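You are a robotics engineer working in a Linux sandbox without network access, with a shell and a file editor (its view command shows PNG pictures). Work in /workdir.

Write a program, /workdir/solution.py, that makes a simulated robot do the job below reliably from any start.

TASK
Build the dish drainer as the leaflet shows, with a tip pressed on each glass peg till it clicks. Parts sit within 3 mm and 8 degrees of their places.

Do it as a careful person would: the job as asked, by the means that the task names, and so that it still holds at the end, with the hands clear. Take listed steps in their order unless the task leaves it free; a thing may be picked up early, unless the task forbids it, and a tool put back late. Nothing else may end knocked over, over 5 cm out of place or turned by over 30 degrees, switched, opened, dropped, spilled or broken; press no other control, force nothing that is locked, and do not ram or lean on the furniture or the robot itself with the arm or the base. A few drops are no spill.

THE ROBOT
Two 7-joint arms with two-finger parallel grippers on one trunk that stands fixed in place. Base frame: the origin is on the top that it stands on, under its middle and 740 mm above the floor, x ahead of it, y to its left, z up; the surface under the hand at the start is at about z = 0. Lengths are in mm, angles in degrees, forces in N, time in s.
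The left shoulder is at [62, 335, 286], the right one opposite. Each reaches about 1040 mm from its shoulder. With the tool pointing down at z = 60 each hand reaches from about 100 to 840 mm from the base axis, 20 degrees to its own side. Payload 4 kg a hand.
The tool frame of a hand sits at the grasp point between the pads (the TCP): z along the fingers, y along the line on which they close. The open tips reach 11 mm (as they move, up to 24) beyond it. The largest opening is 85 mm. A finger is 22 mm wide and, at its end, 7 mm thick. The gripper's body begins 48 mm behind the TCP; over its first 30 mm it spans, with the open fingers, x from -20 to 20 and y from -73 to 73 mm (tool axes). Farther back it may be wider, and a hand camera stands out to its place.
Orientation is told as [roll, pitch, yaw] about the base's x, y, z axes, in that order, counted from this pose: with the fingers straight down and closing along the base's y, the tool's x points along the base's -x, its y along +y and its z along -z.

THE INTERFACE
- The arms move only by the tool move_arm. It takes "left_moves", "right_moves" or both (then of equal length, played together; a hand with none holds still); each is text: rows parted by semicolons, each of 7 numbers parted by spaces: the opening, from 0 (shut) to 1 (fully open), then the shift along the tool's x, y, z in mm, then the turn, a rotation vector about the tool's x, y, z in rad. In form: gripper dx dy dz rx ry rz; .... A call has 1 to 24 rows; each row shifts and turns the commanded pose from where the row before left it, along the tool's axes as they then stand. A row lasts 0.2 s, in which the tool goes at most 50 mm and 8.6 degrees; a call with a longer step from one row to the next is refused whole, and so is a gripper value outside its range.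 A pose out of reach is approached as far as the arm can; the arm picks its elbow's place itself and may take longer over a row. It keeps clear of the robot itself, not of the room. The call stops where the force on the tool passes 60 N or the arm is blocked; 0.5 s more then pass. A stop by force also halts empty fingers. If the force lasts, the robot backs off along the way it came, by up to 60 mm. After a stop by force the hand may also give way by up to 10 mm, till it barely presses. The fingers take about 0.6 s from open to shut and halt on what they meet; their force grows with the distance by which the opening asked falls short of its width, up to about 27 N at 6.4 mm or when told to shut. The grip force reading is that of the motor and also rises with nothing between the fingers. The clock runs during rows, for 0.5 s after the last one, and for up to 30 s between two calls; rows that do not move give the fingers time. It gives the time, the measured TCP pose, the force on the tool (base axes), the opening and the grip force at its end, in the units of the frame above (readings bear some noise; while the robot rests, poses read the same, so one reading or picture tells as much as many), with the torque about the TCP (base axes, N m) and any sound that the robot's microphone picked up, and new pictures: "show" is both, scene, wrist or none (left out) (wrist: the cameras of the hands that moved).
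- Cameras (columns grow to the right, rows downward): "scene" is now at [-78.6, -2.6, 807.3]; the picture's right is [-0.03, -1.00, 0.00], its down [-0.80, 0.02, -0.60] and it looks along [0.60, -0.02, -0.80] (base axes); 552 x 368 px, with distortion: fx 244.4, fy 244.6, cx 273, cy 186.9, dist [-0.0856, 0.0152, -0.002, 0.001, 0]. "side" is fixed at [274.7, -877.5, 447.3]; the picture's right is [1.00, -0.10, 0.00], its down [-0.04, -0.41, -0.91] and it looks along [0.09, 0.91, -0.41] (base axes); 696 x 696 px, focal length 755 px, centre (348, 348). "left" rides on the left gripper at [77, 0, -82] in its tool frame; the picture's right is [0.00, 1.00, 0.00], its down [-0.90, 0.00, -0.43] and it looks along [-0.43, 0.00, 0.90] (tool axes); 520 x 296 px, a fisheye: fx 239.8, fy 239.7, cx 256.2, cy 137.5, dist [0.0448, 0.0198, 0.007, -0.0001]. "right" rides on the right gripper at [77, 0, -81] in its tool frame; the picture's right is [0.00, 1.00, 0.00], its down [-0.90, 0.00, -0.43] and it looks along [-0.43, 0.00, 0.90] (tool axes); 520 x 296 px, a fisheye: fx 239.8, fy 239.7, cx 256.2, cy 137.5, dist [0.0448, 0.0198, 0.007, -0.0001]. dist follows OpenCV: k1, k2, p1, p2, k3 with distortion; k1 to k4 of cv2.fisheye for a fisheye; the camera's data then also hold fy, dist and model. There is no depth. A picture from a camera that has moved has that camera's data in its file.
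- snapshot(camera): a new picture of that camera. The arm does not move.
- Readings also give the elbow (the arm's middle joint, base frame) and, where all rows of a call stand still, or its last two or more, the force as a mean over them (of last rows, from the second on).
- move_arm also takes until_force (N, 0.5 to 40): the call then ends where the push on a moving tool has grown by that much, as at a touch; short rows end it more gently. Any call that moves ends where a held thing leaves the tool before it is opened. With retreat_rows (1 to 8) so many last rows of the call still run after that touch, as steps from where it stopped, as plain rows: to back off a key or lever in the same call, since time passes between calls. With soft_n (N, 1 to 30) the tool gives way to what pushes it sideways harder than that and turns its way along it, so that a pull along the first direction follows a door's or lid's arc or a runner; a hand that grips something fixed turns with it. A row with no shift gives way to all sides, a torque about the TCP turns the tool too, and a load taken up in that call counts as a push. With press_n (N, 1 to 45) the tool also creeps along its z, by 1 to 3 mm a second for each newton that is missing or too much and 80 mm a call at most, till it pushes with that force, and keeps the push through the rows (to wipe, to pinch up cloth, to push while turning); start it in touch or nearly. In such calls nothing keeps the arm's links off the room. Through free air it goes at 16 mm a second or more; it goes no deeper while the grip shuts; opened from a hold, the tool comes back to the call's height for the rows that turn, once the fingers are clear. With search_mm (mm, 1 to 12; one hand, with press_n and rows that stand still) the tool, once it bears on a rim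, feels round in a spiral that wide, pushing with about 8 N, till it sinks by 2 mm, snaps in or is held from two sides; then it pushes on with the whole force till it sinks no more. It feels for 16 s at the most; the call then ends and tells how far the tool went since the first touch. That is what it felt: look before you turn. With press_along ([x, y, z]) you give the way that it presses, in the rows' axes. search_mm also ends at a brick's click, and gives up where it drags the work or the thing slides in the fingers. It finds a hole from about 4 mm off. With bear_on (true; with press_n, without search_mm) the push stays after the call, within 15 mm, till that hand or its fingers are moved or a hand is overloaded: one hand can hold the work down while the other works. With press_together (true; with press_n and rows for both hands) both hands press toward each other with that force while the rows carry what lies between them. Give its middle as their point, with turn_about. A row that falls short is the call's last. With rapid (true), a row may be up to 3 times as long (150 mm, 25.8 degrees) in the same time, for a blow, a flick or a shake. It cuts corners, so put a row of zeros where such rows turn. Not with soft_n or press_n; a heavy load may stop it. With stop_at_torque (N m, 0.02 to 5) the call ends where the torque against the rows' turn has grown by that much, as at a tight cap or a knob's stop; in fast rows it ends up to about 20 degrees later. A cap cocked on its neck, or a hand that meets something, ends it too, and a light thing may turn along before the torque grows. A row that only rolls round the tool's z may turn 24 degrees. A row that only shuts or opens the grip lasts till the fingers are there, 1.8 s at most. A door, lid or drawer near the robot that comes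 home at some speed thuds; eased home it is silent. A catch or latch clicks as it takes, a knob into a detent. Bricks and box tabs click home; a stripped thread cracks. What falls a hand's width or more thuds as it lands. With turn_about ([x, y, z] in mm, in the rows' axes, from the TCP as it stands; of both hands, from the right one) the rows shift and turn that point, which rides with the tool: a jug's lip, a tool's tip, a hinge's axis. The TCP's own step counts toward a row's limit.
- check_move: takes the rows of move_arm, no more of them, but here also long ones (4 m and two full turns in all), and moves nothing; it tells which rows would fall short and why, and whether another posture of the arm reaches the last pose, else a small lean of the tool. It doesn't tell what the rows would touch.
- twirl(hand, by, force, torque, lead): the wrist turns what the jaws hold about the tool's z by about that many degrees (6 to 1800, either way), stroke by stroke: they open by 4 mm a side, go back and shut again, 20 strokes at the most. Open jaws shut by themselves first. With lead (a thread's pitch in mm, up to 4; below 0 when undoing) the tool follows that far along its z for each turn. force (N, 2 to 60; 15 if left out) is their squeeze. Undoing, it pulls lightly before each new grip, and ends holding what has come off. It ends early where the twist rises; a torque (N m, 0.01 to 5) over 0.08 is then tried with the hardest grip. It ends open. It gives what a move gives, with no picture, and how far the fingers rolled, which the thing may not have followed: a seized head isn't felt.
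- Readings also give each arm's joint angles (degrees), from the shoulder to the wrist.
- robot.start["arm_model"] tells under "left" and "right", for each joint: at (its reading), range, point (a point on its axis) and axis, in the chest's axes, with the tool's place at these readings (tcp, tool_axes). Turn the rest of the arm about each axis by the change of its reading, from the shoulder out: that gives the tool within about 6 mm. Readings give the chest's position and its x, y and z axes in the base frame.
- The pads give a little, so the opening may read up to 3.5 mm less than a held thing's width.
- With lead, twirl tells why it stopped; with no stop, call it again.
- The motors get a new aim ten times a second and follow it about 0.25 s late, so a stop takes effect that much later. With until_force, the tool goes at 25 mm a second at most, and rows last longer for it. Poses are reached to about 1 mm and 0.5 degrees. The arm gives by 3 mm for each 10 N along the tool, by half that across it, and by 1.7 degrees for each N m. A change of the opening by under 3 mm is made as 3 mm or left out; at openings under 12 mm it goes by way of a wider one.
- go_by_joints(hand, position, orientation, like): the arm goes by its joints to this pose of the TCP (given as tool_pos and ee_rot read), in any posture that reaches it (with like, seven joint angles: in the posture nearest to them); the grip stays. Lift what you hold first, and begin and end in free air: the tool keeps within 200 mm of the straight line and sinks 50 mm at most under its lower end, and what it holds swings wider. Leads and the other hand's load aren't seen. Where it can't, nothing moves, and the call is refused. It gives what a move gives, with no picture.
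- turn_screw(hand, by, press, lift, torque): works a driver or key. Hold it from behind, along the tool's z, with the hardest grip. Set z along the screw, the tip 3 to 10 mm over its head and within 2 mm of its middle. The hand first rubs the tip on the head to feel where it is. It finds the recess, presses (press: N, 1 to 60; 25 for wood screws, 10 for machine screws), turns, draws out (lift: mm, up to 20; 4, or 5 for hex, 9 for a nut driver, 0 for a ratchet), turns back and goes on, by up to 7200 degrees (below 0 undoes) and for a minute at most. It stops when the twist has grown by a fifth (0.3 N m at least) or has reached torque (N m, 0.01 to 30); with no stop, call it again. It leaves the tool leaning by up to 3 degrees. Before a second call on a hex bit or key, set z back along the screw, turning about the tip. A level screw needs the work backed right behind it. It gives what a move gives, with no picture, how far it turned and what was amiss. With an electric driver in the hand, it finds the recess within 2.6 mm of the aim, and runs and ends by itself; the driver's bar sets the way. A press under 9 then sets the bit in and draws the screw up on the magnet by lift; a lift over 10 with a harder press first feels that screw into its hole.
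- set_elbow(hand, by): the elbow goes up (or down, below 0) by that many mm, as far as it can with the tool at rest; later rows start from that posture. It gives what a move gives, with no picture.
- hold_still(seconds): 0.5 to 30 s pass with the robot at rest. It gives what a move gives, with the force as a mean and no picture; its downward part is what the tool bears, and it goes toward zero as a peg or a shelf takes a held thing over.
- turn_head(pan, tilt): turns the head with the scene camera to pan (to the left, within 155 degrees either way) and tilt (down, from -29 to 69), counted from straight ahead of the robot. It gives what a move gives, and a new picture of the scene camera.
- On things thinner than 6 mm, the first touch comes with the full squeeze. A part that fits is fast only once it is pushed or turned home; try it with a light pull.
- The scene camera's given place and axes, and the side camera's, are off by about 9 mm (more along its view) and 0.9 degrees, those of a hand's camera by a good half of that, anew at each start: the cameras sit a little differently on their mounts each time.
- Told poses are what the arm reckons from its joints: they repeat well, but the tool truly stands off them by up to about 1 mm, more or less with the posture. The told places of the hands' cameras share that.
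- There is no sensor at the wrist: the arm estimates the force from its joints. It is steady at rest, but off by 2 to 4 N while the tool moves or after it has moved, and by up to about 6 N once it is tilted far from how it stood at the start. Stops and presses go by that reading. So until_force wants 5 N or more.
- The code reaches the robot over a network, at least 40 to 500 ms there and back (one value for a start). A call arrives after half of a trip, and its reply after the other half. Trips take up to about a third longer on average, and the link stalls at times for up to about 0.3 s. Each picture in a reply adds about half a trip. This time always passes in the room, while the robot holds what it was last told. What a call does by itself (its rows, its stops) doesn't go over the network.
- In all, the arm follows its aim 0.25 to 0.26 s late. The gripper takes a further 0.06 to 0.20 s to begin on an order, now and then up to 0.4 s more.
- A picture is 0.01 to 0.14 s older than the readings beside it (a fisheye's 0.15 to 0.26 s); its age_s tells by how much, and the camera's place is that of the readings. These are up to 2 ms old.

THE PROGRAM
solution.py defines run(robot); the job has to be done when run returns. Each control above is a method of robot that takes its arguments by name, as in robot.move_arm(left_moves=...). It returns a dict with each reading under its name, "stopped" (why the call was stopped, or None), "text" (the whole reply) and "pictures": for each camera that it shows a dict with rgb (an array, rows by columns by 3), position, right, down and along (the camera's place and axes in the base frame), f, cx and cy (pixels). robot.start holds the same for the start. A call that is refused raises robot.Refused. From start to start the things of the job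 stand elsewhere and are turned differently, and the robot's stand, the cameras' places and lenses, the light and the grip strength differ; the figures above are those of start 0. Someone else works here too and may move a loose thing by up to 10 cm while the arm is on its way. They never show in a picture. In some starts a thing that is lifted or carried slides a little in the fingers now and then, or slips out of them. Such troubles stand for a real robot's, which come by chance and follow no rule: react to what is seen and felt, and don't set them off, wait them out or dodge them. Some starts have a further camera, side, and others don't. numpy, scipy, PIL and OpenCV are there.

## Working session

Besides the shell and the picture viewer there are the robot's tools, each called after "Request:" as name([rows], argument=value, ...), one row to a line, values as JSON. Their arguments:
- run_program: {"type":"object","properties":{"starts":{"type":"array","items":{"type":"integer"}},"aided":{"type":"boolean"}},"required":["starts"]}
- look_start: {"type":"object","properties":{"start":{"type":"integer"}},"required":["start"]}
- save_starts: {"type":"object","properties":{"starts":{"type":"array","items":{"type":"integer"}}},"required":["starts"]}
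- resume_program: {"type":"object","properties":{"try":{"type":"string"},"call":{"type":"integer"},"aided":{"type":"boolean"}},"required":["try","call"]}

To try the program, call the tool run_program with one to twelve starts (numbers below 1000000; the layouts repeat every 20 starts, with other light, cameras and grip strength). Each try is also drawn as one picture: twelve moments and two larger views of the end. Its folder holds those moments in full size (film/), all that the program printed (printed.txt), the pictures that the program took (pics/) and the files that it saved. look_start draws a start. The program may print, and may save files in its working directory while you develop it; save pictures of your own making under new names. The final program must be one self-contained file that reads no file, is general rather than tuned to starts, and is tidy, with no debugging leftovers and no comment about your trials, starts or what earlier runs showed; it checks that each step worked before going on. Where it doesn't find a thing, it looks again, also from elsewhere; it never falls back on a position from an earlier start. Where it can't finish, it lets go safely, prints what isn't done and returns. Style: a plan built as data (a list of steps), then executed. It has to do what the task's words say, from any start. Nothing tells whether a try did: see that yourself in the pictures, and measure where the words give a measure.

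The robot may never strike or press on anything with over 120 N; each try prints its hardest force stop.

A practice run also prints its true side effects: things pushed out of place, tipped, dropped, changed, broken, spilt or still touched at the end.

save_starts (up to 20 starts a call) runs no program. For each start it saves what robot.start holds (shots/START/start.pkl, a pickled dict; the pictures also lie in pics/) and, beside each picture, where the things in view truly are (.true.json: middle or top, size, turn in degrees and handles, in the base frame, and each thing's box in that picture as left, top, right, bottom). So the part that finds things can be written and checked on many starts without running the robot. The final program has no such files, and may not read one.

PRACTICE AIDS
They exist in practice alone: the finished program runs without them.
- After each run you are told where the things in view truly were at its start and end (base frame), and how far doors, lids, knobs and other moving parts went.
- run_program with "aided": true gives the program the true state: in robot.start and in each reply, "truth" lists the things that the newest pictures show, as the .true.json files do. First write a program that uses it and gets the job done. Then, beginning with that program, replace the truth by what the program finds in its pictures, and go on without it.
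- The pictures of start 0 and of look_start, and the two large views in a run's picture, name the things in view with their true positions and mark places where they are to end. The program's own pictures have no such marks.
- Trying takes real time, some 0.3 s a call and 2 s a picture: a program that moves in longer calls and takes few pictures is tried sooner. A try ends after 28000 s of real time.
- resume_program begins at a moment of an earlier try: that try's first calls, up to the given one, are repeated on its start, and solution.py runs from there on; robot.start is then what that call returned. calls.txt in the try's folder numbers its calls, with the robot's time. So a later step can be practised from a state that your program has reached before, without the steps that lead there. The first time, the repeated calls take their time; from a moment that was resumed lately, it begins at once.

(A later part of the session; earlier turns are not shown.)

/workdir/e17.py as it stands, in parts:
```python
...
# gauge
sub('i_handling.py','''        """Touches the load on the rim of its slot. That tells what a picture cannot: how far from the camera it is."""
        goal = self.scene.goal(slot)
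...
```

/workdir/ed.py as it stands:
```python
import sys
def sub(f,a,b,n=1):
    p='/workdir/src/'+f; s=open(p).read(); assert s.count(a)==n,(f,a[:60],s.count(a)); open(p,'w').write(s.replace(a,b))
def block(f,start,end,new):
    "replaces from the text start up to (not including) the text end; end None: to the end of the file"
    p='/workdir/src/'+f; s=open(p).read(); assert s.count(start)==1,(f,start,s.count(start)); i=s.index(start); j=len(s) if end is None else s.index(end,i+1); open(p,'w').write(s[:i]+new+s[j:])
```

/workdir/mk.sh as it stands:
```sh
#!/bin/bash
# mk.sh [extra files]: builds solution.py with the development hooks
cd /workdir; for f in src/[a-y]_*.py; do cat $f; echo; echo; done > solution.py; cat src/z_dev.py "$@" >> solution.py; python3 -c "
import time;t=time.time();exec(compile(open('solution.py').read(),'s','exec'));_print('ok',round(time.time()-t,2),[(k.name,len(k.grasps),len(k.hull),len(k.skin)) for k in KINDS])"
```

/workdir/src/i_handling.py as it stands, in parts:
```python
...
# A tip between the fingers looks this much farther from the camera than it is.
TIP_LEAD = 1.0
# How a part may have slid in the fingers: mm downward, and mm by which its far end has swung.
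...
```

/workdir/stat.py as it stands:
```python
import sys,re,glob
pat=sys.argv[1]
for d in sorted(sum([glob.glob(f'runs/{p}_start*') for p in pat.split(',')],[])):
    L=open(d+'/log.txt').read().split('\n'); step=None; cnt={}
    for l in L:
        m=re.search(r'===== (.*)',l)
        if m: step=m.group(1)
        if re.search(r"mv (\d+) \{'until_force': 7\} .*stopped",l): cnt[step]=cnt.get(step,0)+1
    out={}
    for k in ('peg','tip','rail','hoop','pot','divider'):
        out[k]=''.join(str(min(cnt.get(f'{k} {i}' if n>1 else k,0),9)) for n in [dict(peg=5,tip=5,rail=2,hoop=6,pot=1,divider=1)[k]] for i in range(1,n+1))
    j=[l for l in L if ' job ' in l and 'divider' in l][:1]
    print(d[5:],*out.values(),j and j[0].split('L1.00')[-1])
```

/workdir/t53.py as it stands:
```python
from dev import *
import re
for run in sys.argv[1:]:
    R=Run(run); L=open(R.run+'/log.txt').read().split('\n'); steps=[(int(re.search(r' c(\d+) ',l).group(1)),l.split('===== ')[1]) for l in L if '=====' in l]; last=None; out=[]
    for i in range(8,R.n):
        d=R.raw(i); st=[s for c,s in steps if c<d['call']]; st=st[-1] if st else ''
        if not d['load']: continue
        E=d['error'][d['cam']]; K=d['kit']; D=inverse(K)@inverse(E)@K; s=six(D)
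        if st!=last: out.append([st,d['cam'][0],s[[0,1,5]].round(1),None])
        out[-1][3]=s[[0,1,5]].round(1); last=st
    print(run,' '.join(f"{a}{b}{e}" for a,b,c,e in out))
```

```bash
cd /workdir && cat > e1.py <<'EOF'
from ed import *
sub('i_handling.py','TIP_LEAD = 1.0','TIP_LEAD = 0.6')
EOF
PYTHONPATH=. python3 e1.py && ./mk.sh && cp -r src bak/src_k && awk 'length>120' src/[a-y]_*.py | head; cat src/z_dev.py | head -110; df -h /workdir | tail -1
```

```text
ok 0.91 [('glass peg', 25, 120, 8), ('peg tip', 78, 68, 10), ('bamboo rail', 135, 304, 88), ('plate hoop', 138, 360, 40), ('cutlery pot', 42, 1404, 70), ('pot divider', 103, 156, 23)]


# ======== development hooks
import pickle as _pk, time as _tm, os as _os
np.set_printoptions(suppress=True, linewidth=200, precision=2)
cv2.setNumThreads(1)
_LOG = dict(slot=None, views=[], n=0, t0=_tm.time(), rig=None, scene=None)
def six(T): v=twist_of(T); return np.r_[v[:3],np.degrees(v[3:])].round(2)
def desc(p):
    T=p.T; return f"{p.kind.name.split()[-1]}{p.middle.round(1).tolist()} tilt{np.degrees(np.arccos(T[2,2].clip(-1,1))):.0f} yaw{np.degrees(np.arctan2(T[1,1],T[0,1]))-90:.0f} d{p.seen_from:.0f} L{p.lead:.2f}"
def say(*a):
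    r=_LOG['rig']; print(f"[{r.reading['time']:.0f}s c{_LOG['n']} r{_tm.time()-_LOG['t0']:.0f} p{_tm.process_time():.0f}]",*a,file=open('log.txt','a'))
def _wrap(cls,name):
    def deco(f):
        old=getattr(cls,name)
        setattr(cls,name,lambda *a,**k: f(old,*a,**k))
    return deco
@_wrap(Rig,'__init__')
def _(old,s,robot): old(s,robot); _LOG['rig']=s; _pk.dump({k:v for k,v in robot.start.items() if k!='pictures'},open('start.pkl','wb'))
@_wrap(Scene,'__init__')
def _(old,s,rig): old(s,rig); _LOG['scene']=s
@_wrap(Rig,'call')
def _(old,s,c,**k):
    old(s,c,**k); _LOG['n']+=1
    with open('replies.txt','a') as f: f.write(f"--- {_LOG['n']} {c} { {a:(b if len(str(b))<60 else str(b)[:60]+'..') for a,b in k.items()} }\n{s.reading['text']}\n")
    r=s.reading; extra=[l for l in r['text'].split('\n') if l and not l.startswith(('left joints allow','right joints allow','left_','right_','time','chest','head pan','truth','picture'))]
    for arm in s.arms:
        sl=_LOG['slot']
        if sl and arm.load and c=='move_arm' and f'{arm.name}_moves' in k and 'show' not in k:
            P=arm.T@arm.load.T; G=_LOG['scene'].goal(sl); d=six(inverse(G)@sl.kind.nearest(P,G))
            say('    mv',len(k[f'{arm.name}_moves'].split(';')),{a:b for a,b in k.items() if 'moves' not in a},'foot',d.round(1),'F',np.round(arm.read('contact_force'),1),'w',arm.opening,*[e.split('; the commanded')[0].replace('the force on the tool changed by as much as was asked','F')[:170] for e in extra]); return
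    if r['stopped'] or any('sound' in e for e in extra): say('    !',c,*[e[:170] for e in extra])
def _pstate(p): return dict(kind=p.kind.name,chain=[(f.T.copy(),f.expected.copy(),f.spread.copy()) for f in p.chain],seen=p.seen_from,standing=p.standing,slot=p.slot.name if p.slot else None,home=p.home,lead=p.lead,inspected=p.inspected,fast=p.fast)
@_wrap(Arm,'look')
def _(old,s):
    v=old(s); sc=_LOG['scene']; r=s.rig.reading; i=len(_LOG['views']); v.number=i; _LOG['views'].append(1)
    _os.makedirs('views',exist_ok=True)
    _pk.dump(dict(cam=s.name,pic=r['pictures'].get(s.name),reading={k:x for k,x in r.items() if k!='pictures'},error={a.name:a.error for a in s.rig.arms},mount=s.mount.T.copy(),mount0=s.mount.expected,mounts={a.name:a.mount and a.mount.T.copy() for a in s.rig.arms},asked={a.name:a.asked for a in s.rig.arms},held=s.held_width,
        kit=sc.kit.T.copy(),parts=[_pstate(p) for p in sc.parts],load=_pstate(s.load) if s.load else None,grasp=tuple(s.job.grasp) if s.job else None,clutter=sc.clutter,call=_LOG['n']),open(f'views/{i}.pkl','wb'))
    return v
@_wrap(Scene,'update')
def _(old,s,view,*a,**k):
    before=list(s.parts); t=_tm.time(); r=old(s,view,*a,**k)
    gone=[p for p in before if p not in s.parts]; new=[p for p in s.parts if p not in before]
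    if gone or new or a: say(f"  view {getattr(view,'number','-')} ({_tm.time()-t:.1f}s)",*['-'+desc(p)+';' for p in gone],*['+'+desc(p)+';' for p in new])
    return r
@_wrap(Lookout,'fit_camera')
def _(old,s,arm,views,first):
    r=old(s,arm,views,first); say('camera',arm.name,r,six(inverse(arm.mount.expected)@arm.mount.T),'kit',six(s.scene.kit.T),'err',six(arm.error)); return r
@_wrap(Lookout,'search')
def _(old,s,*a,**k):
    r=old(s,*a,**k); say('search done; missing',[k.name for k in s.scene.missing()]); return r
@_wrap(Chooser,'job')
def _(old,s,part,goals,depth,*a,**k):
    t=_tm.time(); j=old(s,part,goals,depth,*a,**k)
    f=lambda T:f"tilt{np.degrees(np.arccos(-T[2,2].clip(-1,1))):.0f} cam{np.degrees(np.arctan2(T[1,0],T[0,0])):.0f}"
    say(f'job {_tm.time()-t:.1f}s',desc(part),j and f"{j.pick.arm.name} g{[g is j.grasp for g in part.kind.grasps].index(True)} cost{j.cost:.2f} pick {f(j.pick.path[1][0])} place {f(j.place.path[1][0])}"); return j
@_wrap(Handler,'take')
def _(old,s,job):
    old(s,job); a=job.pick.arm; say('  taken w',a.held_width,'load',six(job.grasp.T@a.load.T).round(1))
@_wrap(Handler,'align')
def _(old,s,arm,*a,**k):
    e0=arm.T; l0=arm.load.T; r=old(s,arm,*a,**k); L=arm.load; m=carry(arm.T@L.T,L.kind.middle)
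    tr=[np.array(t['centre'])-m for t in s.rig.reading.get('truth') or [] if t['name']==L.kind.name]; tr=[d for d in tr if np.linalg.norm(d)<25]
    say('  align',len(_LOG['views'])-1,'load',six(arm.load.T@inverse(l0)).round(1),'tool',six(inverse(e0)@arm.T)[:3].round(1),f'ok {r:.2f}',*[f'TRUE{(d@arm.T[:3,:3]).round(1)}' for d in tr]); return r
@_wrap(Handler,'gauge')
def _(old,s,arm,slot):
    l0=arm.load.T; r=old(s,arm,slot); say('  gauge',six(arm.load.T@inverse(l0))[:3].round(1)); return r
@_wrap(Scene,'forget')
def _(old,s,part): say('  FORGET',desc(part)); return old(s,part)
@_wrap(Rig,'head_view')
def _(old,s,*a):
    v=old(s,*a); _os.makedirs('views',exist_ok=True); _pk.dump(dict(pic=s.reading['pictures']['scene'],reading={k:x for k,x in s.reading.items() if k!='pictures'}),open(f"views/head{_LOG['n']}.pk",'wb')); return v
@_wrap(Handler,'insert')
def _(old,s,job,slot):
    _LOG['slot']=slot
    try: return old(s,job,slot)
    finally: _LOG['slot']=None
@_wrap(Handler,'press_home')
def _(old,s,part): say('  PRESS_HOME'); return old(s,part)
@_wrap(Handler,'set_down')
def _(old,s,place): say('  SET_DOWN',place.path[1][0][:3,3].round()); return old(s,place)
@_wrap(Scene,'misfit')
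def _(old,s,part,views):
    r=old(s,part,views); say('  misfit',part.slot.name,[v.number for v in views],r and np.round(r,1),r and round(agreement(s.refine(part,views,(2,)),1.2),2)); return r
@_wrap(Builder,'review')
def _(old,s): say('===== REVIEW'); return old(s)
class _TimeUp(BaseException): pass
@_wrap(Builder,'advance')
def _(old,s,slot):
    if s.rig.reading['time']>_LOG.get('limit',2200): raise _TimeUp()
    return old(s,slot)
_START=int(_os.getcwd().split('start')[-1]) if 'start' in _os.getcwd() else -1
_run=run
def run(robot):
    try: _run(robot)
    except _TimeUp: print('TIME UP')
    except Exception:
        import traceback; say(traceback.format_exc()); raise
@_wrap(Builder,'carry_out')
def _(old,s,slot): say('=====',slot.name); return old(s,slot)
_print=print
def print(*a,**k):
    if 'file' in k: return _print(*a,**k)
    say('PRINT',*a); _print(*a,**k)
/dev/vda        252G  8.8G   73G  11% /
```

Request:
run_program(starts=[304,307,305,306,309,312,315,316,317,318,319,311])

```text
start 304: the program ran to its end; ended at 1163 s after 592 calls; force stops 0; side effects: none; picture: runs/022_start304/film.png
truly, at the start (base frame, mm): bamboo rail middle [153.0, 235.0, 18.0], turned 171.0 degrees; bamboo rail middle [292.0, 358.0, 22.0], turned -90.0 degrees; plate hoop middle [415.0, 441.0, 60.0], turned -90.0 degrees; plate hoop middle [415.0, 407.0, 60.0], turned -90.0 degrees; plate hoop middle [415.0, 373.0, 60.0], turned -90.0 degrees; plate hoop middle [415.0, 339.0, 60.0], turned -90.0 degrees; plate hoop middle [415.0, 305.0, 60.0], turned -90.0 degrees; plate hoop middle [415.0, 271.0, 60.0], turned -90.0 degrees; glass peg middle [463.0, -140.0, 60.0], turned -90.0 degrees; glass peg middle [463.0, -187.0, 60.0], turned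 -90.0 degrees; glass peg middle [463.0, -234.0, 60.0], turned -90.0 degrees; glass peg middle [463.0, -281.0, 60.0], turned -90.0 degrees; glass peg middle [463.0, -328.0, 60.0], turned -90.0 degrees; cutlery pot middle [358.0, -175.0, 50.0], turned -90.0 degrees; pot divider middle [358.0, -285.0, 58.0], turned -90.0 degrees; peg tip middle [157.0, -240.0, 10.0], turned -157.0 degrees
truly, at the end (base frame, mm): bamboo rail middle [305.0, 102.0, 32.0], turned 90.0 degrees; bamboo rail middle [405.0, 102.0, 32.0], turned -90.0 degrees; plate hoop middle [356.0, 180.0, 70.0], turned -90.0 degrees; plate hoop middle [355.0, 148.0, 70.0], turned -91.0 degrees; plate hoop middle [355.0, 117.0, 70.0], turned -90.0 degrees; plate hoop middle [355.0, 85.0, 70.0], turned -90.0 degrees; plate hoop middle [355.0, 54.0, 70.0], turned -90.0 degrees; plate hoop middle [356.0, 25.0, 70.0], turned -90.0 degrees; glass peg middle [464.0, 188.0, 70.0], turned -60.0 degrees; glass peg middle [464.0, 124.0, 70.0], turned -90.0 degrees; glass peg middle [464.0, 60.0, 70.0], turned -59.0 degrees; glass peg middle [464.0, -4.0, 70.0], turned -90.0 degrees; glass peg middle [464.0, -68.0, 70.0], turned -30.0 degrees; cutlery pot middle [356.0, -53.0, 60.0], turned -90.0 degrees; pot divider middle [356.0, -53.0, 72.0], turned -90.0 degrees; peg tip middle [464.0, -4.0, 119.0], turned -97.0 degrees
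The dish drainer is built.

start 307: the program ran to its end; ended at 1325 s after 618 calls; force stops 0; side effects: none; picture: runs/022_start307/film.png
truly, at the start (base frame, mm): bamboo rail middle [196.0, 384.0, 22.0], turned -84.0 degrees; bamboo rail middle [247.0, 433.0, 22.0], turned -89.0 degrees; plate hoop middle [365.0, 442.0, 60.0], turned -90.0 degrees; plate hoop middle [365.0, 408.0, 60.0], turned -90.0 degrees; plate hoop middle [365.0, 374.0, 60.0], turned -90.0 degrees; plate hoop middle [365.0, 340.0, 60.0], turned -90.0 degrees; plate hoop middle [365.0, 306.0, 60.0], turned -90.0 degrees; plate hoop middle [365.0, 272.0, 60.0], turned -90.0 degrees; glass peg middle [413.0, -140.0, 60.0], turned -90.0 degrees; glass peg middle [413.0, -187.0, 60.0], turned -90.0 degrees; glass peg middle [413.0, -234.0, 60.0], turned -90.0 degrees; glass peg middle [413.0, -281.0, 60.0], turned -90.0 degrees; glass peg middle [413.0, -328.0, 60.0], turned -90.0 degrees; cutlery pot middle [240.0, -378.0, 47.0], turned -35.0 degrees; pot divider middle [308.0, -285.0, 58.0], turned -90.0 degrees; peg tip middle [104.0, 143.0, 10.0], turned -47.0 degrees
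truly, at the end (base frame, mm): bamboo rail middle [356.0, 102.0, 32.0], turned -90.0 degrees; bamboo rail middle [256.0, 102.0, 32.0], turned -90.0 degrees; plate hoop middle [305.0, 178.0, 70.0], turned -90.0 degrees; plate hoop middle [305.0, 147.0, 70.0], turned -90.0 degrees; plate hoop middle [306.0, 116.0, 70.0], turned -90.0 degrees; plate hoop middle [305.0, 85.0, 70.0], turned -90.0 degrees; plate hoop middle [306.0, 54.0, 70.0], turned -90.0 degrees; plate hoop middle [306.0, 25.0, 70.0], turned -90.0 degrees; glass peg middle [414.0, 188.0, 70.0], turned -90.0 degrees; glass peg middle [414.0, 124.0, 70.0], turned -120.0 degrees; glass peg middle [414.0, 60.0, 70.0], turned -91.0 degrees; glass peg middle [414.0, -4.0, 70.0], turned -59.0 degrees; glass peg middle [414.0, -68.0, 70.0], turned -31.0 degrees; cutlery pot middle [306.0, -52.0, 60.0], turned -90.0 degrees; pot divider middle [305.0, -53.0, 72.0], turned -90.0 degrees; peg tip middle [414.0, 124.0, 119.0], turned -107.0 degrees
tip 5: the fingers missed the peg tip
tip 5: the peg tip did not touch where it should
The dish drainer is built.

start 305: the program ran to its end; ended at 1539 s after 757 calls; force stops 0; side effects: none; picture: runs/022_start305/film.png
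truly, at the start (base frame, mm): bamboo rail middle [141.0, 185.0, 18.0], turned 166.0 degrees; bamboo rail middle [292.0, 258.0, 22.0], turned -90.0 degrees; plate hoop middle [415.0, 341.0, 60.0], turned -90.0 degrees; plate hoop middle [415.0, 307.0, 60.0], turned -90.0 degrees; plate hoop middle [415.0, 273.0, 60.0], turned -90.0 degrees; plate hoop middle [415.0, 239.0, 60.0], turned -90.0 degrees; plate hoop middle [415.0, 205.0, 60.0], turned -90.0 degrees; plate hoop middle [415.0, 171.0, 60.0], turned -90.0 degrees; glass peg middle [463.0, -240.0, 60.0], turned -90.0 degrees; glass peg middle [463.0, -287.0, 60.0], turned -90.0 degrees; glass peg middle [463.0, -334.0, 60.0], turned -90.0 degrees; glass peg middle [463.0, -381.0, 60.0], turned -90.0 degrees; glass peg middle [463.0, -428.0, 60.0], turned -90.0 degrees; cutlery pot middle [358.0, -275.0, 50.0], turned -90.0 degrees; pot divider middle [358.0, -385.0, 58.0], turned -90.0 degrees; peg tip middle [199.0, -97.0, 8.0], turned -90.0 degrees
truly, at the end (base frame, mm): bamboo rail middle [306.0, 2.0, 32.0], turned 90.0 degrees; bamboo rail middle [406.0, 2.0, 32.0], turned -90.0 degrees; plate hoop middle [356.0, 79.0, 70.0], turned -90.0 degrees; plate hoop middle [355.0, 47.0, 70.0], turned -90.0 degrees; plate hoop middle [355.0, 16.0, 70.0], turned -90.0 degrees; plate hoop middle [355.0, -12.0, 70.0], turned -90.0 degrees; plate hoop middle [355.0, -43.0, 70.0], turned -90.0 degrees; plate hoop middle [355.0, -76.0, 70.0], turned -90.0 degrees; glass peg middle [464.0, 88.0, 70.0], turned -30.0 degrees; glass peg middle [464.0, 24.0, 70.0], turned -60.0 degrees; glass peg middle [464.0, -40.0, 70.0], turned -60.0 degrees; glass peg middle [464.0, -104.0, 70.0], turned -30.0 degrees; glass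 peg middle [464.0, -168.0, 70.0], turned -60.0 degrees; cutlery pot middle [356.0, -153.0, 60.0], turned -90.0 degrees; pot divider middle [357.0, -153.0, 72.0], turned -90.0 degrees; peg tip middle [464.0, -168.0, 119.0], turned 55.0 degrees
tip 1: the left arm has no free way to its goal
tip 2: the fingers missed the peg tip
tip 2: the fingers missed the peg tip
tip 4: the fingers missed the peg tip
tip 4: the left arm has no free way to its goal
divider: the pot divider slipped out of the right hand
The dish drainer is built.

start 306: the program ran to its end; ended at 1570 s after 692 calls; force stops 0; side effects: none; picture: runs/022_start306/film.png
truly, at the start (base frame, mm): bamboo rail middle [185.0, 303.0, 18.0], turned -117.0 degrees; bamboo rail middle [292.0, 358.0, 22.0], turned -90.0 degrees; plate hoop middle [415.0, 442.0, 60.0], turned -90.0 degrees; plate hoop middle [415.0, 408.0, 60.0], turned -90.0 degrees; plate hoop middle [415.0, 374.0, 60.0], turned -90.0 degrees; plate hoop middle [415.0, 340.0, 60.0], turned -90.0 degrees; plate hoop middle [415.0, 306.0, 60.0], turned -90.0 degrees; plate hoop middle [415.0, 272.0, 60.0], turned -90.0 degrees; glass peg middle [463.0, -140.0, 60.0], turned -90.0 degrees; glass peg middle [463.0, -187.0, 60.0], turned -90.0 degrees; glass peg middle [463.0, -234.0, 60.0], turned -90.0 degrees; glass peg middle [463.0, -281.0, 60.0], turned -90.0 degrees; glass peg middle [463.0, -328.0, 60.0], turned -90.0 degrees; cutlery pot middle [358.0, -175.0, 50.0], turned -90.0 degrees; pot divider middle [358.0, -285.0, 58.0], turned -90.0 degrees; peg tip middle [235.0, 96.0, 21.0], turned -32.0 degrees
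truly, at the end (base frame, mm): bamboo rail middle [306.0, 102.0, 32.0], turned -90.0 degrees; bamboo rail middle [406.0, 102.0, 32.0], turned -90.0 degrees; plate hoop middle [355.0, 178.0, 70.0], turned -90.0 degrees; plate hoop middle [356.0, 150.0, 70.0], turned -90.0 degrees; plate hoop middle [356.0, 116.0, 70.0], turned -90.0 degrees; plate hoop middle [356.0, 86.0, 70.0], turned -90.0 degrees; plate hoop middle [356.0, 54.0, 70.0], turned -90.0 degrees; plate hoop middle [356.0, 25.0, 70.0], turned -90.0 degrees; glass peg middle [464.0, 188.0, 70.0], turned -90.0 degrees; glass peg middle [464.0, 124.0, 70.0], turned -90.0 degrees; glass peg middle [464.0, 60.0, 70.0], turned -90.0 degrees; glass peg middle [464.0, -4.0, 70.0], turned -90.0 degrees; glass peg middle [464.0, -68.0, 70.0], turned -30.0 degrees; cutlery pot middle [356.0, -52.0, 60.0], turned -90.0 degrees; pot divider middle [356.0, -52.0, 72.0], turned -90.0 degrees; peg tip middle [464.0, 188.0, 119.0], turned -61.0 degrees
tip 4: the peg tip does not go in
The dish drainer is built.

start 309: the program ran to its end; ended at 1393 s after 640 calls; force stops 0; side effects: none; picture: runs/022_start309/film.png
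truly, at the start (base frame, mm): bamboo rail middle [220.0, 241.0, 22.0], turned 88.0 degrees; bamboo rail middle [317.0, 419.0, 22.0], turned 100.0 degrees; plate hoop middle [415.0, 492.0, 60.0], turned -90.0 degrees; plate hoop middle [415.0, 457.0, 60.0], turned -90.0 degrees; plate hoop middle [415.0, 423.0, 60.0], turned -90.0 degrees; plate hoop middle [415.0, 389.0, 60.0], turned -90.0 degrees; plate hoop middle [415.0, 355.0, 60.0], turned -90.0 degrees; plate hoop middle [415.0, 321.0, 60.0], turned -90.0 degrees; glass peg middle [463.0, -90.0, 60.0], turned -90.0 degrees; glass peg middle [463.0, -137.0, 60.0], turned -90.0 degrees; glass peg middle [463.0, -184.0, 60.0], turned -90.0 degrees; glass peg middle [463.0, -231.0, 60.0], turned -90.0 degrees; glass peg middle [463.0, -278.0, 60.0], turned -90.0 degrees; cutlery pot middle [381.0, -115.0, 50.0], turned 166.0 degrees; pot divider middle [358.0, -235.0, 58.0], turned -90.0 degrees; peg tip middle [218.0, -285.0, 21.0], turned -69.0 degrees
truly, at the end (base frame, mm): bamboo rail middle [405.0, 152.0, 32.0], turned 90.0 degrees; bamboo rail middle [305.0, 152.0, 32.0], turned 90.0 degrees; plate hoop middle [355.0, 231.0, 70.0], turned -90.0 degrees; plate hoop middle [355.0, 199.0, 70.0], turned -90.0 degrees; plate hoop middle [355.0, 166.0, 70.0], turned -90.0 degrees; plate hoop middle [355.0, 135.0, 70.0], turned -90.0 degrees; plate hoop middle [355.0, 104.0, 70.0], turned -90.0 degrees; plate hoop middle [355.0, 75.0, 70.0], turned -90.0 degrees; glass peg middle [464.0, 238.0, 70.0], turned 0.0 degrees; glass peg middle [464.0, 174.0, 70.0], turned -90.0 degrees; glass peg middle [464.0, 110.0, 70.0], turned -90.0 degrees; glass peg middle [464.0, 46.0, 70.0], turned -90.0 degrees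; glass peg middle [464.0, -18.0, 70.0], turned -11.0 degrees; cutlery pot middle [356.0, -2.0, 60.0], turned -90.0 degrees; pot divider middle [356.0, -3.0, 72.0], turned -90.0 degrees; peg tip middle [464.0, 46.0, 119.0], turned -9.0 degrees
The dish drainer is built.

start 312: the program ran to its end; ended at 1396 s after 673 calls; force stops 0; side effects: none; picture: runs/022_start312/film.png
truly, at the start (base frame, mm): bamboo rail middle [182.0, 155.0, 19.0], turned 46.0 degrees; bamboo rail middle [292.0, 158.0, 22.0], turned -90.0 degrees; plate hoop middle [415.0, 242.0, 60.0], turned -90.0 degrees; plate hoop middle [415.0, 208.0, 60.0], turned -90.0 degrees; plate hoop middle [415.0, 174.0, 60.0], turned -90.0 degrees; plate hoop middle [415.0, 140.0, 60.0], turned -90.0 degrees; plate hoop middle [415.0, 106.0, 60.0], turned -90.0 degrees; plate hoop middle [415.0, 72.0, 60.0], turned -90.0 degrees; glass peg middle [463.0, -340.0, 60.0], turned -90.0 degrees; glass peg middle [463.0, -387.0, 60.0], turned -90.0 degrees; glass peg middle [463.0, -434.0, 60.0], turned -90.0 degrees; glass peg middle [463.0, -481.0, 60.0], turned -90.0 degrees; glass peg middle [463.0, -528.0, 60.0], turned -90.0 degrees; cutlery pot middle [305.0, -452.0, 50.0], turned 7.0 degrees; pot divider middle [358.0, -485.0, 58.0], turned -90.0 degrees; peg tip middle [158.0, -372.0, 10.0], turned -169.0 degrees
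truly, at the end (base frame, mm): bamboo rail middle [305.0, -98.0, 32.0], turned 90.0 degrees; bamboo rail middle [405.0, -99.0, 32.0], turned -90.0 degrees; plate hoop middle [355.0, -20.0, 70.0], turned -90.0 degrees; plate hoop middle [355.0, -53.0, 70.0], turned -90.0 degrees; plate hoop middle [355.0, -82.0, 70.0], turned -90.0 degrees; plate hoop middle [355.0, -114.0, 70.0], turned -90.0 degrees; plate hoop middle [354.0, -145.0, 70.0], turned -90.0 degrees; plate hoop middle [355.0, -177.0, 70.0], turned -90.0 degrees; glass peg middle [464.0, -13.0, 70.0], turned -90.0 degrees; glass peg middle [463.0, -77.0, 70.0], turned -90.0 degrees; glass peg middle [463.0, -141.0, 70.0], turned -90.0 degrees; glass peg middle [463.0, -206.0, 70.0], turned -102.0 degrees; glass peg middle [462.0, -269.0, 70.0], turned -23.0 degrees; cutlery pot middle [355.0, -253.0, 60.0], turned 90.0 degrees; pot divider middle [354.0, -254.0, 72.0], turned -90.0 degrees; peg tip middle [463.0, -77.0, 119.0], turned -169.0 degrees
tip 5: the peg tip slipped out of the right hand
The dish drainer is built.

start 315: the program ran to its end; ended at 1277 s after 613 calls; force stops 0; side effects: none; picture: runs/022_start315/film.png
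truly, at the start (base frame, mm): bamboo rail middle [193.0, 360.0, 19.0], turned -119.0 degrees; bamboo rail middle [315.0, 478.0, 22.0], turned 99.0 degrees; plate hoop middle [415.0, 492.0, 60.0], turned -90.0 degrees; plate hoop middle [415.0, 457.0, 60.0], turned -90.0 degrees; plate hoop middle [415.0, 423.0, 60.0], turned -90.0 degrees; plate hoop middle [415.0, 389.0, 60.0], turned -90.0 degrees; plate hoop middle [415.0, 355.0, 60.0], turned -90.0 degrees; plate hoop middle [415.0, 321.0, 60.0], turned -90.0 degrees; glass peg middle [463.0, -90.0, 60.0], turned -90.0 degrees; glass peg middle [463.0, -137.0, 60.0], turned -90.0 degrees; glass peg middle [463.0, -184.0, 60.0], turned -90.0 degrees; glass peg middle [463.0, -231.0, 60.0], turned -90.0 degrees; glass peg middle [463.0, -278.0, 60.0], turned -90.0 degrees; cutlery pot middle [381.0, -161.0, 50.0], turned -91.0 degrees; pot divider middle [358.0, -235.0, 58.0], turned -90.0 degrees; peg tip middle [175.0, -14.0, 10.0], turned 125.0 degrees
truly, at the end (base frame, mm): bamboo rail middle [305.0, 152.0, 32.0], turned 90.0 degrees; bamboo rail middle [405.0, 151.0, 32.0], turned -90.0 degrees; plate hoop middle [355.0, 229.0, 70.0], turned -91.0 degrees; plate hoop middle [355.0, 199.0, 70.0], turned -91.0 degrees; plate hoop middle [355.0, 166.0, 70.0], turned -91.0 degrees; plate hoop middle [355.0, 136.0, 70.0], turned -91.0 degrees; plate hoop middle [354.0, 107.0, 70.0], turned -91.0 degrees; plate hoop middle [355.0, 74.0, 70.0], turned -91.0 degrees; glass peg middle [464.0, 237.0, 70.0], turned 0.0 degrees; glass peg middle [463.0, 173.0, 70.0], turned -90.0 degrees; glass peg middle [463.0, 109.0, 70.0], turned -90.0 degrees; glass peg middle [463.0, 45.0, 70.0], turned -91.0 degrees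; glass peg middle [462.0, -19.0, 70.0], turned -35.0 degrees; cutlery pot middle [355.0, -3.0, 60.0], turned -90.0 degrees; pot divider middle [355.0, -3.0, 72.0], turned -90.0 degrees; peg tip middle [463.0, 109.0, 119.0], turned -176.0 degrees
rail 2: the bamboo rail slipped out of the right hand
The dish drainer is built.

start 316: the program ran to its end; ended at 1290 s after 601 calls; force stops 0; side effects: none; picture: runs/022_start316/film.png
truly, at the start (base frame, mm): bamboo rail middle [177.0, 187.0, 11.0], turned 98.0 degrees; bamboo rail middle [287.0, 462.0, 22.0], turned -83.0 degrees; plate hoop middle [415.0, 442.0, 60.0], turned -90.0 degrees; plate hoop middle [415.0, 407.0, 60.0], turned -90.0 degrees; plate hoop middle [415.0, 373.0, 60.0], turned -90.0 degrees; plate hoop middle [415.0, 339.0, 60.0], turned -90.0 degrees; plate hoop middle [415.0, 305.0, 60.0], turned -90.0 degrees; plate hoop middle [415.0, 271.0, 60.0], turned -90.0 degrees; glass peg middle [463.0, -140.0, 60.0], turned -90.0 degrees; glass peg middle [463.0, -187.0, 60.0], turned -90.0 degrees; glass peg middle [463.0, -234.0, 60.0], turned -90.0 degrees; glass peg middle [463.0, -281.0, 60.0], turned -90.0 degrees; glass peg middle [463.0, -328.0, 60.0], turned -90.0 degrees; cutlery pot middle [317.0, -185.0, 50.0], turned -1.0 degrees; pot divider middle [358.0, -285.0, 58.0], turned -90.0 degrees; peg tip middle [179.0, -150.0, 10.0], turned -153.0 degrees
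truly, at the end (base frame, mm): bamboo rail middle [406.0, 102.0, 32.0], turned 90.0 degrees; bamboo rail middle [306.0, 102.0, 32.0], turned -90.0 degrees; plate hoop middle [355.0, 179.0, 70.0], turned -90.0 degrees; plate hoop middle [355.0, 148.0, 70.0], turned -90.0 degrees; plate hoop middle [355.0, 119.0, 70.0], turned -90.0 degrees; plate hoop middle [356.0, 86.0, 70.0], turned -90.0 degrees; plate hoop middle [356.0, 55.0, 70.0], turned -90.0 degrees; plate hoop middle [356.0, 23.0, 70.0], turned -90.0 degrees; glass peg middle [464.0, 188.0, 70.0], turned -90.0 degrees; glass peg middle [464.0, 124.0, 70.0], turned -89.0 degrees; glass peg middle [464.0, 60.0, 70.0], turned -90.0 degrees; glass peg middle [464.0, -4.0, 70.0], turned -59.0 degrees; glass peg middle [464.0, -68.0, 70.0], turned -60.0 degrees; cutlery pot middle [356.0, -52.0, 60.0], turned 90.0 degrees; pot divider middle [357.0, -51.0, 72.0], turned -90.0 degrees; peg tip middle [464.0, -68.0, 119.0], turned -162.0 degrees
The dish drainer is built.

start 317: the program ran to its end; ended at 1287 s after 644 calls; force stops 0; side effects: none; picture: runs/022_start317/film.png
truly, at the start (base frame, mm): bamboo rail middle [172.0, 118.0, 17.0], turned 114.0 degrees; bamboo rail middle [304.0, 277.0, 22.0], turned -107.0 degrees; plate hoop middle [415.0, 242.0, 60.0], turned -90.0 degrees; plate hoop middle [415.0, 207.0, 60.0], turned -90.0 degrees; plate hoop middle [415.0, 173.0, 60.0], turned -90.0 degrees; plate hoop middle [415.0, 139.0, 60.0], turned -90.0 degrees; plate hoop middle [415.0, 105.0, 60.0], turned -90.0 degrees; plate hoop middle [415.0, 71.0, 60.0], turned -90.0 degrees; glass peg middle [463.0, -340.0, 60.0], turned -90.0 degrees; glass peg middle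 [463.0, -387.0, 60.0], turned -90.0 degrees; glass peg middle [463.0, -434.0, 60.0], turned -90.0 degrees; glass peg middle [463.0, -481.0, 60.0], turned -90.0 degrees; glass peg middle [463.0, -528.0, 60.0], turned -90.0 degrees; cutlery pot middle [387.0, -409.0, 50.0], turned 96.0 degrees; pot divider middle [358.0, -485.0, 58.0], turned -90.0 degrees; peg tip middle [158.0, -354.0, 10.0], turned -76.0 degrees
truly, at the end (base frame, mm): bamboo rail middle [406.0, -98.0, 32.0], turned 90.0 degrees; bamboo rail middle [306.0, -98.0, 32.0], turned -90.0 degrees; plate hoop middle [355.0, -19.0, 70.0], turned -90.0 degrees; plate hoop middle [356.0, -50.0, 70.0], turned -90.0 degrees; plate hoop middle [356.0, -83.0, 70.0], turned -90.0 degrees; plate hoop middle [356.0, -114.0, 70.0], turned -90.0 degrees; plate hoop middle [356.0, -143.0, 70.0], turned -90.0 degrees; plate hoop middle [356.0, -176.0, 70.0], turned -90.0 degrees; glass peg middle [464.0, -12.0, 70.0], turned -31.0 degrees; glass peg middle [464.0, -76.0, 70.0], turned -31.0 degrees; glass peg middle [464.0, -140.0, 70.0], turned -60.0 degrees; glass peg middle [464.0, -204.0, 70.0], turned -30.0 degrees; glass peg middle [464.0, -268.0, 70.0], turned -60.0 degrees; cutlery pot middle [356.0, -253.0, 60.0], turned 90.0 degrees; pot divider middle [356.0, -253.0, 72.0], turned -90.0 degrees; peg tip middle [464.0, -140.0, 119.0], turned -46.0 degrees
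The dish drainer is built.

start 318: the program ran to its end; ended at 1297 s after 619 calls; force stops 0; side effects: none; picture: runs/022_start318/film.png
truly, at the start (base frame, mm): bamboo rail middle [169.0, 576.0, 17.0], turned -67.0 degrees; bamboo rail middle [292.0, 558.0, 22.0], turned -90.0 degrees; plate hoop middle [415.0, 642.0, 60.0], turned -90.0 degrees; plate hoop middle [415.0, 607.0, 60.0], turned -90.0 degrees; plate hoop middle [415.0, 573.0, 60.0], turned -90.0 degrees; plate hoop middle [415.0, 539.0, 60.0], turned -90.0 degrees; plate hoop middle [415.0, 505.0, 60.0], turned -90.0 degrees; plate hoop middle [415.0, 471.0, 60.0], turned -90.0 degrees; glass peg middle [463.0, 60.0, 60.0], turned -90.0 degrees; glass peg middle [463.0, 13.0, 60.0], turned -90.0 degrees; glass peg middle [463.0, -34.0, 60.0], turned -90.0 degrees; glass peg middle [463.0, -81.0, 60.0], turned -90.0 degrees; glass peg middle [463.0, -128.0, 60.0], turned -90.0 degrees; cutlery pot middle [291.0, 9.0, 50.0], turned 57.0 degrees; pot divider middle [358.0, -85.0, 58.0], turned -90.0 degrees; peg tip middle [218.0, 192.0, 21.0], turned -4.0 degrees
truly, at the end (base frame, mm): bamboo rail middle [306.0, 302.0, 32.0], turned 90.0 degrees; bamboo rail middle [406.0, 302.0, 32.0], turned 90.0 degrees; plate hoop middle [356.0, 380.0, 70.0], turned -90.0 degrees; plate hoop middle [356.0, 349.0, 70.0], turned -90.0 degrees; plate hoop middle [356.0, 318.0, 70.0], turned -90.0 degrees; plate hoop middle [356.0, 285.0, 70.0], turned -90.0 degrees; plate hoop middle [356.0, 255.0, 70.0], turned -90.0 degrees; plate hoop middle [356.0, 226.0, 70.0], turned -90.0 degrees; glass peg middle [464.0, 388.0, 70.0], turned -32.0 degrees; glass peg middle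 [464.0, 324.0, 70.0], turned -19.0 degrees; glass peg middle [464.0, 260.0, 70.0], turned -45.0 degrees; glass peg middle [464.0, 196.0, 70.0], turned -31.0 degrees; glass peg middle [464.0, 132.0, 70.0], turned -90.0 degrees; cutlery pot middle [357.0, 148.0, 60.0], turned 90.0 degrees; pot divider middle [356.0, 148.0, 72.0], turned -90.0 degrees; peg tip middle [464.0, 388.0, 119.0], turned 25.0 degrees
The dish drainer is built.

start 319: the program ran to its end; ended at 1249 s after 634 calls; force stops 0; side effects: none; picture: runs/022_start319/film.png
truly, at the start (base frame, mm): bamboo rail middle [167.0, 405.0, 11.0], turned -89.0 degrees; bamboo rail middle [292.0, 408.0, 22.0], turned -90.0 degrees; plate hoop middle [415.0, 492.0, 60.0], turned -90.0 degrees; plate hoop middle [415.0, 457.0, 60.0], turned -90.0 degrees; plate hoop middle [415.0, 423.0, 60.0], turned -90.0 degrees; plate hoop middle [415.0, 389.0, 60.0], turned -90.0 degrees; plate hoop middle [415.0, 355.0, 60.0], turned -90.0 degrees; plate hoop middle [415.0, 321.0, 60.0], turned -90.0 degrees; glass peg middle [463.0, -90.0, 60.0], turned -90.0 degrees; glass peg middle [463.0, -137.0, 60.0], turned -90.0 degrees; glass peg middle [463.0, -184.0, 60.0], turned -90.0 degrees; glass peg middle [463.0, -231.0, 60.0], turned -90.0 degrees; glass peg middle [463.0, -278.0, 60.0], turned -90.0 degrees; cutlery pot middle [389.0, -147.0, 50.0], turned 180.0 degrees; pot divider middle [358.0, -235.0, 58.0], turned -90.0 degrees; peg tip middle [252.0, 209.0, 21.0], turned -164.0 degrees
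truly, at the end (base frame, mm): bamboo rail middle [305.0, 152.0, 32.0], turned 90.0 degrees; bamboo rail middle [405.0, 151.0, 32.0], turned -90.0 degrees; plate hoop middle [356.0, 231.0, 70.0], turned -90.0 degrees; plate hoop middle [356.0, 198.0, 70.0], turned -90.0 degrees; plate hoop middle [355.0, 166.0, 70.0], turned -90.0 degrees; plate hoop middle [355.0, 136.0, 70.0], turned -90.0 degrees; plate hoop middle [354.0, 105.0, 70.0], turned -90.0 degrees; plate hoop middle [354.0, 74.0, 70.0], turned -90.0 degrees; glass peg middle [464.0, 237.0, 70.0], turned -1.0 degrees; glass peg middle [463.0, 173.0, 70.0], turned -92.0 degrees; glass peg middle [463.0, 109.0, 70.0], turned -90.0 degrees; glass peg middle [462.0, 45.0, 70.0], turned -90.0 degrees; glass peg middle [462.0, -19.0, 70.0], turned -34.0 degrees; cutlery pot middle [355.0, -3.0, 60.0], turned -90.0 degrees; pot divider middle [355.0, -3.0, 72.0], turned -90.0 degrees; peg tip middle [464.0, 237.0, 119.0], turned 135.0 degrees
The dish drainer is built.

start 311: the program ran to its end; ended at 1234 s after 608 calls; force stops 0; side effects: none; picture: runs/022_start311/film.png
truly, at the start (base frame, mm): bamboo rail middle [240.0, 324.0, 22.0], turned 82.0 degrees; bamboo rail middle [292.0, 308.0, 22.0], turned -90.0 degrees; plate hoop middle [415.0, 392.0, 60.0], turned -90.0 degrees; plate hoop middle [415.0, 358.0, 60.0], turned -90.0 degrees; plate hoop middle [415.0, 324.0, 60.0], turned -90.0 degrees; plate hoop middle [415.0, 290.0, 60.0], turned -90.0 degrees; plate hoop middle [415.0, 256.0, 60.0], turned -90.0 degrees; plate hoop middle [415.0, 222.0, 60.0], turned -90.0 degrees; glass peg middle [463.0, -190.0, 60.0], turned -90.0 degrees; glass peg middle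 [463.0, -237.0, 60.0], turned -90.0 degrees; glass peg middle [463.0, -284.0, 60.0], turned -90.0 degrees; glass peg middle [463.0, -331.0, 60.0], turned -90.0 degrees; glass peg middle [463.0, -378.0, 60.0], turned -90.0 degrees; cutlery pot middle [372.0, -240.0, 50.0], turned 148.0 degrees; pot divider middle [358.0, -335.0, 58.0], turned -90.0 degrees; peg tip middle [216.0, 96.0, 21.0], turned -9.0 degrees
truly, at the end (base frame, mm): bamboo rail middle [305.0, 52.0, 32.0], turned 90.0 degrees; bamboo rail middle [405.0, 51.0, 32.0], turned -90.0 degrees; plate hoop middle [355.0, 128.0, 70.0], turned -91.0 degrees; plate hoop middle [355.0, 100.0, 70.0], turned -91.0 degrees; plate hoop middle [355.0, 66.0, 70.0], turned -91.0 degrees; plate hoop middle [355.0, 37.0, 70.0], turned -91.0 degrees; plate hoop middle [355.0, 4.0, 70.0], turned -91.0 degrees; plate hoop middle [354.0, -25.0, 70.0], turned -91.0 degrees; glass peg middle [464.0, 137.0, 70.0], turned -31.0 degrees; glass peg middle [464.0, 73.0, 70.0], turned -60.0 degrees; glass peg middle [463.0, 9.0, 70.0], turned -60.0 degrees; glass peg middle [463.0, -55.0, 70.0], turned -57.0 degrees; glass peg middle [462.0, -119.0, 70.0], turned -59.0 degrees; cutlery pot middle [355.0, -102.0, 60.0], turned 90.0 degrees; pot divider middle [355.0, -102.0, 72.0], turned -90.0 degrees; peg tip middle [464.0, 137.0, 119.0], turned -40.0 degrees
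The dish drainer is built.
```

```bash
cd /workdir; export OMP_NUM_THREADS=1 OPENBLAS_NUM_THREADS=1; for d in runs/022_*; do echo $d $(grep -c "heard:.*snap" $d/replies.txt) $(grep -o "heard:.*" $d/replies.txt | sort | uniq -c | tr '\n' ' '); done; python3 stat.py 022; python3 t53.py 022_start311 022_start312 022_start315 022_start319
```

```text
runs/022_start304 5 5 heard: snap
runs/022_start305 5 5 heard: snap
runs/022_start306 5 5 heard: snap
runs/022_start307 5 5 heard: snap
runs/022_start309 5 5 heard: snap
runs/022_start311 5 5 heard: snap
runs/022_start312 5 5 heard: snap 1 heard: thud
runs/022_start315 5 5 heard: snap
runs/022_start316 5 5 heard: snap
runs/022_start317 5 5 heard: snap
runs/022_start318 5 5 heard: snap
runs/022_start319 5 5 heard: snap
022_start304 00000 12112 44 020000 0 0  left g0 cost0.71 pick tilt0 cam-0 place tilt1 cam-0
022_start305 00002 11190 02 202020 0 1  right g0 cost1.03 pick tilt0 cam0 place tilt1 cam0
022_start306 00000 21191 00 000000 0 2  left g0 cost0.71 pick tilt0 cam0 place tilt1 cam0
022_start307 00000 11121 00 000200 0 0  left g0 cost0.72 pick tilt0 cam180 place tilt0 cam180
022_start309 00000 11341 00 020300 0 0  left g0 cost0.57 pick tilt0 cam-0 place tilt0 cam-0
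022_start311 00002 13142 40 002000 0 0  right g0 cost1.02 pick tilt0 cam-0 place tilt1 cam-0
022_start312 00000 41114 00 200000 0 2  right g0 cost0.57 pick tilt0 cam0 place tilt0 cam-0
022_start315 00000 11214 00 200200 0 0  left g0 cost0.58 pick tilt0 cam0 place tilt0 cam0
022_start316 00000 11111 00 000000 0 0  left g0 cost0.72 pick tilt0 cam-0 place tilt1 cam-0
022_start317 00000 22112 00 002203 0 0  right g0 cost0.57 pick tilt0 cam-0 place tilt0 cam-0
022_start318 00000 41412 00 200000 0 0  left g0 cost0.42 pick tilt0 cam-0 place tilt1 cam-0
022_start319 00000 22138 00 000000 0 0  left g0 cost0.57 pick tilt0 cam0 place tilt0 cam0
022_start311 peg 1r[ 0.6 -0.6  0.1] peg 2r[ 0.5 -0.4  0.1] peg 3r[ 0.3 -0.5  0. ] peg 4r[ 0.4 -0.2 -0. ] peg 5r[ 1.3 -2.3 -0. ] tip 1r[ 0.8 -0.3  0. ] tip 2r[ 0.4 -0.4  0. ] tip 3l[ 0.3 -0.1 -0.1] tip 4l[0.3 0.2 0. ] tip 5l[ 0.7 -2.1  0. ] rail 1r[0.5 0.2 0. ] rail 2r[ 0.3 -0.3  0.1] hoop 1r[ 0.2 -0.6  0.2] hoop 2r[ 0.3 -0.7  0.2] hoop 3l[ 0.2 -0.4  0. ] hoop 4l[ 0.  -0.4 -0. ] hoop 5l[-0.   0.   0.1] hoop 6l[-0.1  0.1  0.1] potl[-0.1 -0.5  0. ] dividerr[-0.2 -1.2 -0.1]
022_start312 peg 1r[-0.5 -0.2 -0.1] peg 2r[-0.7 -0.1 -0.1] peg 3r[-0.6 -0.2 -0.1] peg 4r[-0.6 -0.5 -0.2] peg 5r[-0.2 -0.5 -0.2] tip 1l[ 0.3 -0.   0. ] tip 2l[ 0.  -0.1  0.1] tip 3r[ 0.3 -0.2 -0.2] tip 4r[ 0.2 -0.1  0. ] tip 5l[ 0.4 -0.6 -0. ] rail 1r[-0.   0.4 -0. ] rail 2r[-0.5  0.6 -0. ] hoop 1r[-0.5 -0.2 -0. ] hoop 2r[-0.2 -0.1  0.1] hoop 3r[-0.1  0.   0.1] hoop 4r[0.  0.3 0.1] hoop 5r[0.2 0.  0.1] hoop 6r[0.4 0.3 0.1] potr[ 0.2 -0.2 -0. ] dividerr[-1.  -1.4 -0.3]
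022_start315 peg 1r[ 0.1 -1.3 -0. ] peg 2r[-0.2 -1.3 -0.2] peg 3r[-0.2 -0.9 -0.2] peg 4r[-0.2 -1.6 -0.1] peg 5r[ 0.3 -1.4 -0.3] tip 1r[-0.2 -1.  -0. ] tip 2l[-0.5 -0.5  0.1] tip 3l[-0.4 -0.1 -0.1] tip 4l[-0.4 -0.   0. ] tip 5l[ 0.6 -2.2  0.1] rail 1l[-0.1 -0.2 -0.1] rail 2l[ 0.2 -1.4 -0.1] hoop 1l[-0.4 -0.3 -0. ] hoop 2l[-0.5 -0.2 -0. ] hoop 3l[-0.6 -0.2  0.1] hoop 4l[-0.5  0.   0.1] hoop 5l[-0.4 -0.3  0.1] hoop 6l[-0.6  0.1  0.1] potl[-0.1  0.1 -0.1] dividerl[-1.3 -0.3 -0.1]
022_start319 peg 1r[ 0.5 -2.2 -0. ] peg 2r[ 0.2 -2.  -0.1] peg 3r[ 0.3 -1.8 -0.2] peg 4r[ 0.2 -1.8 -0.1] peg 5r[ 0.5 -1.8 -0.2] tip 1r[ 0.9 -2.   0. ] tip 2r[ 0.7 -2.4  0. ] tip 3l[-0.7 -0.5  0.1] tip 4l[0.  0.1 0.1] tip 5l[ 1.8 -1.3 -0. ] rail 1r[ 0.8 -1.7 -0. ] rail 2l[0.1 0.6 0.1] hoop 1l[0.  0.2 0. ] hoop 2l[0.  0.2 0.1] hoop 3l[-0.4  0.2  0.1] hoop 4l[-0.5 -0.1  0.1] hoop 5l[-0.5 -0.3  0.1] hoop 6l[-0.7  0.   0.1] potl[-0.1  0.3  0. ] dividerl[-0.5  0.1 -0.2]
```

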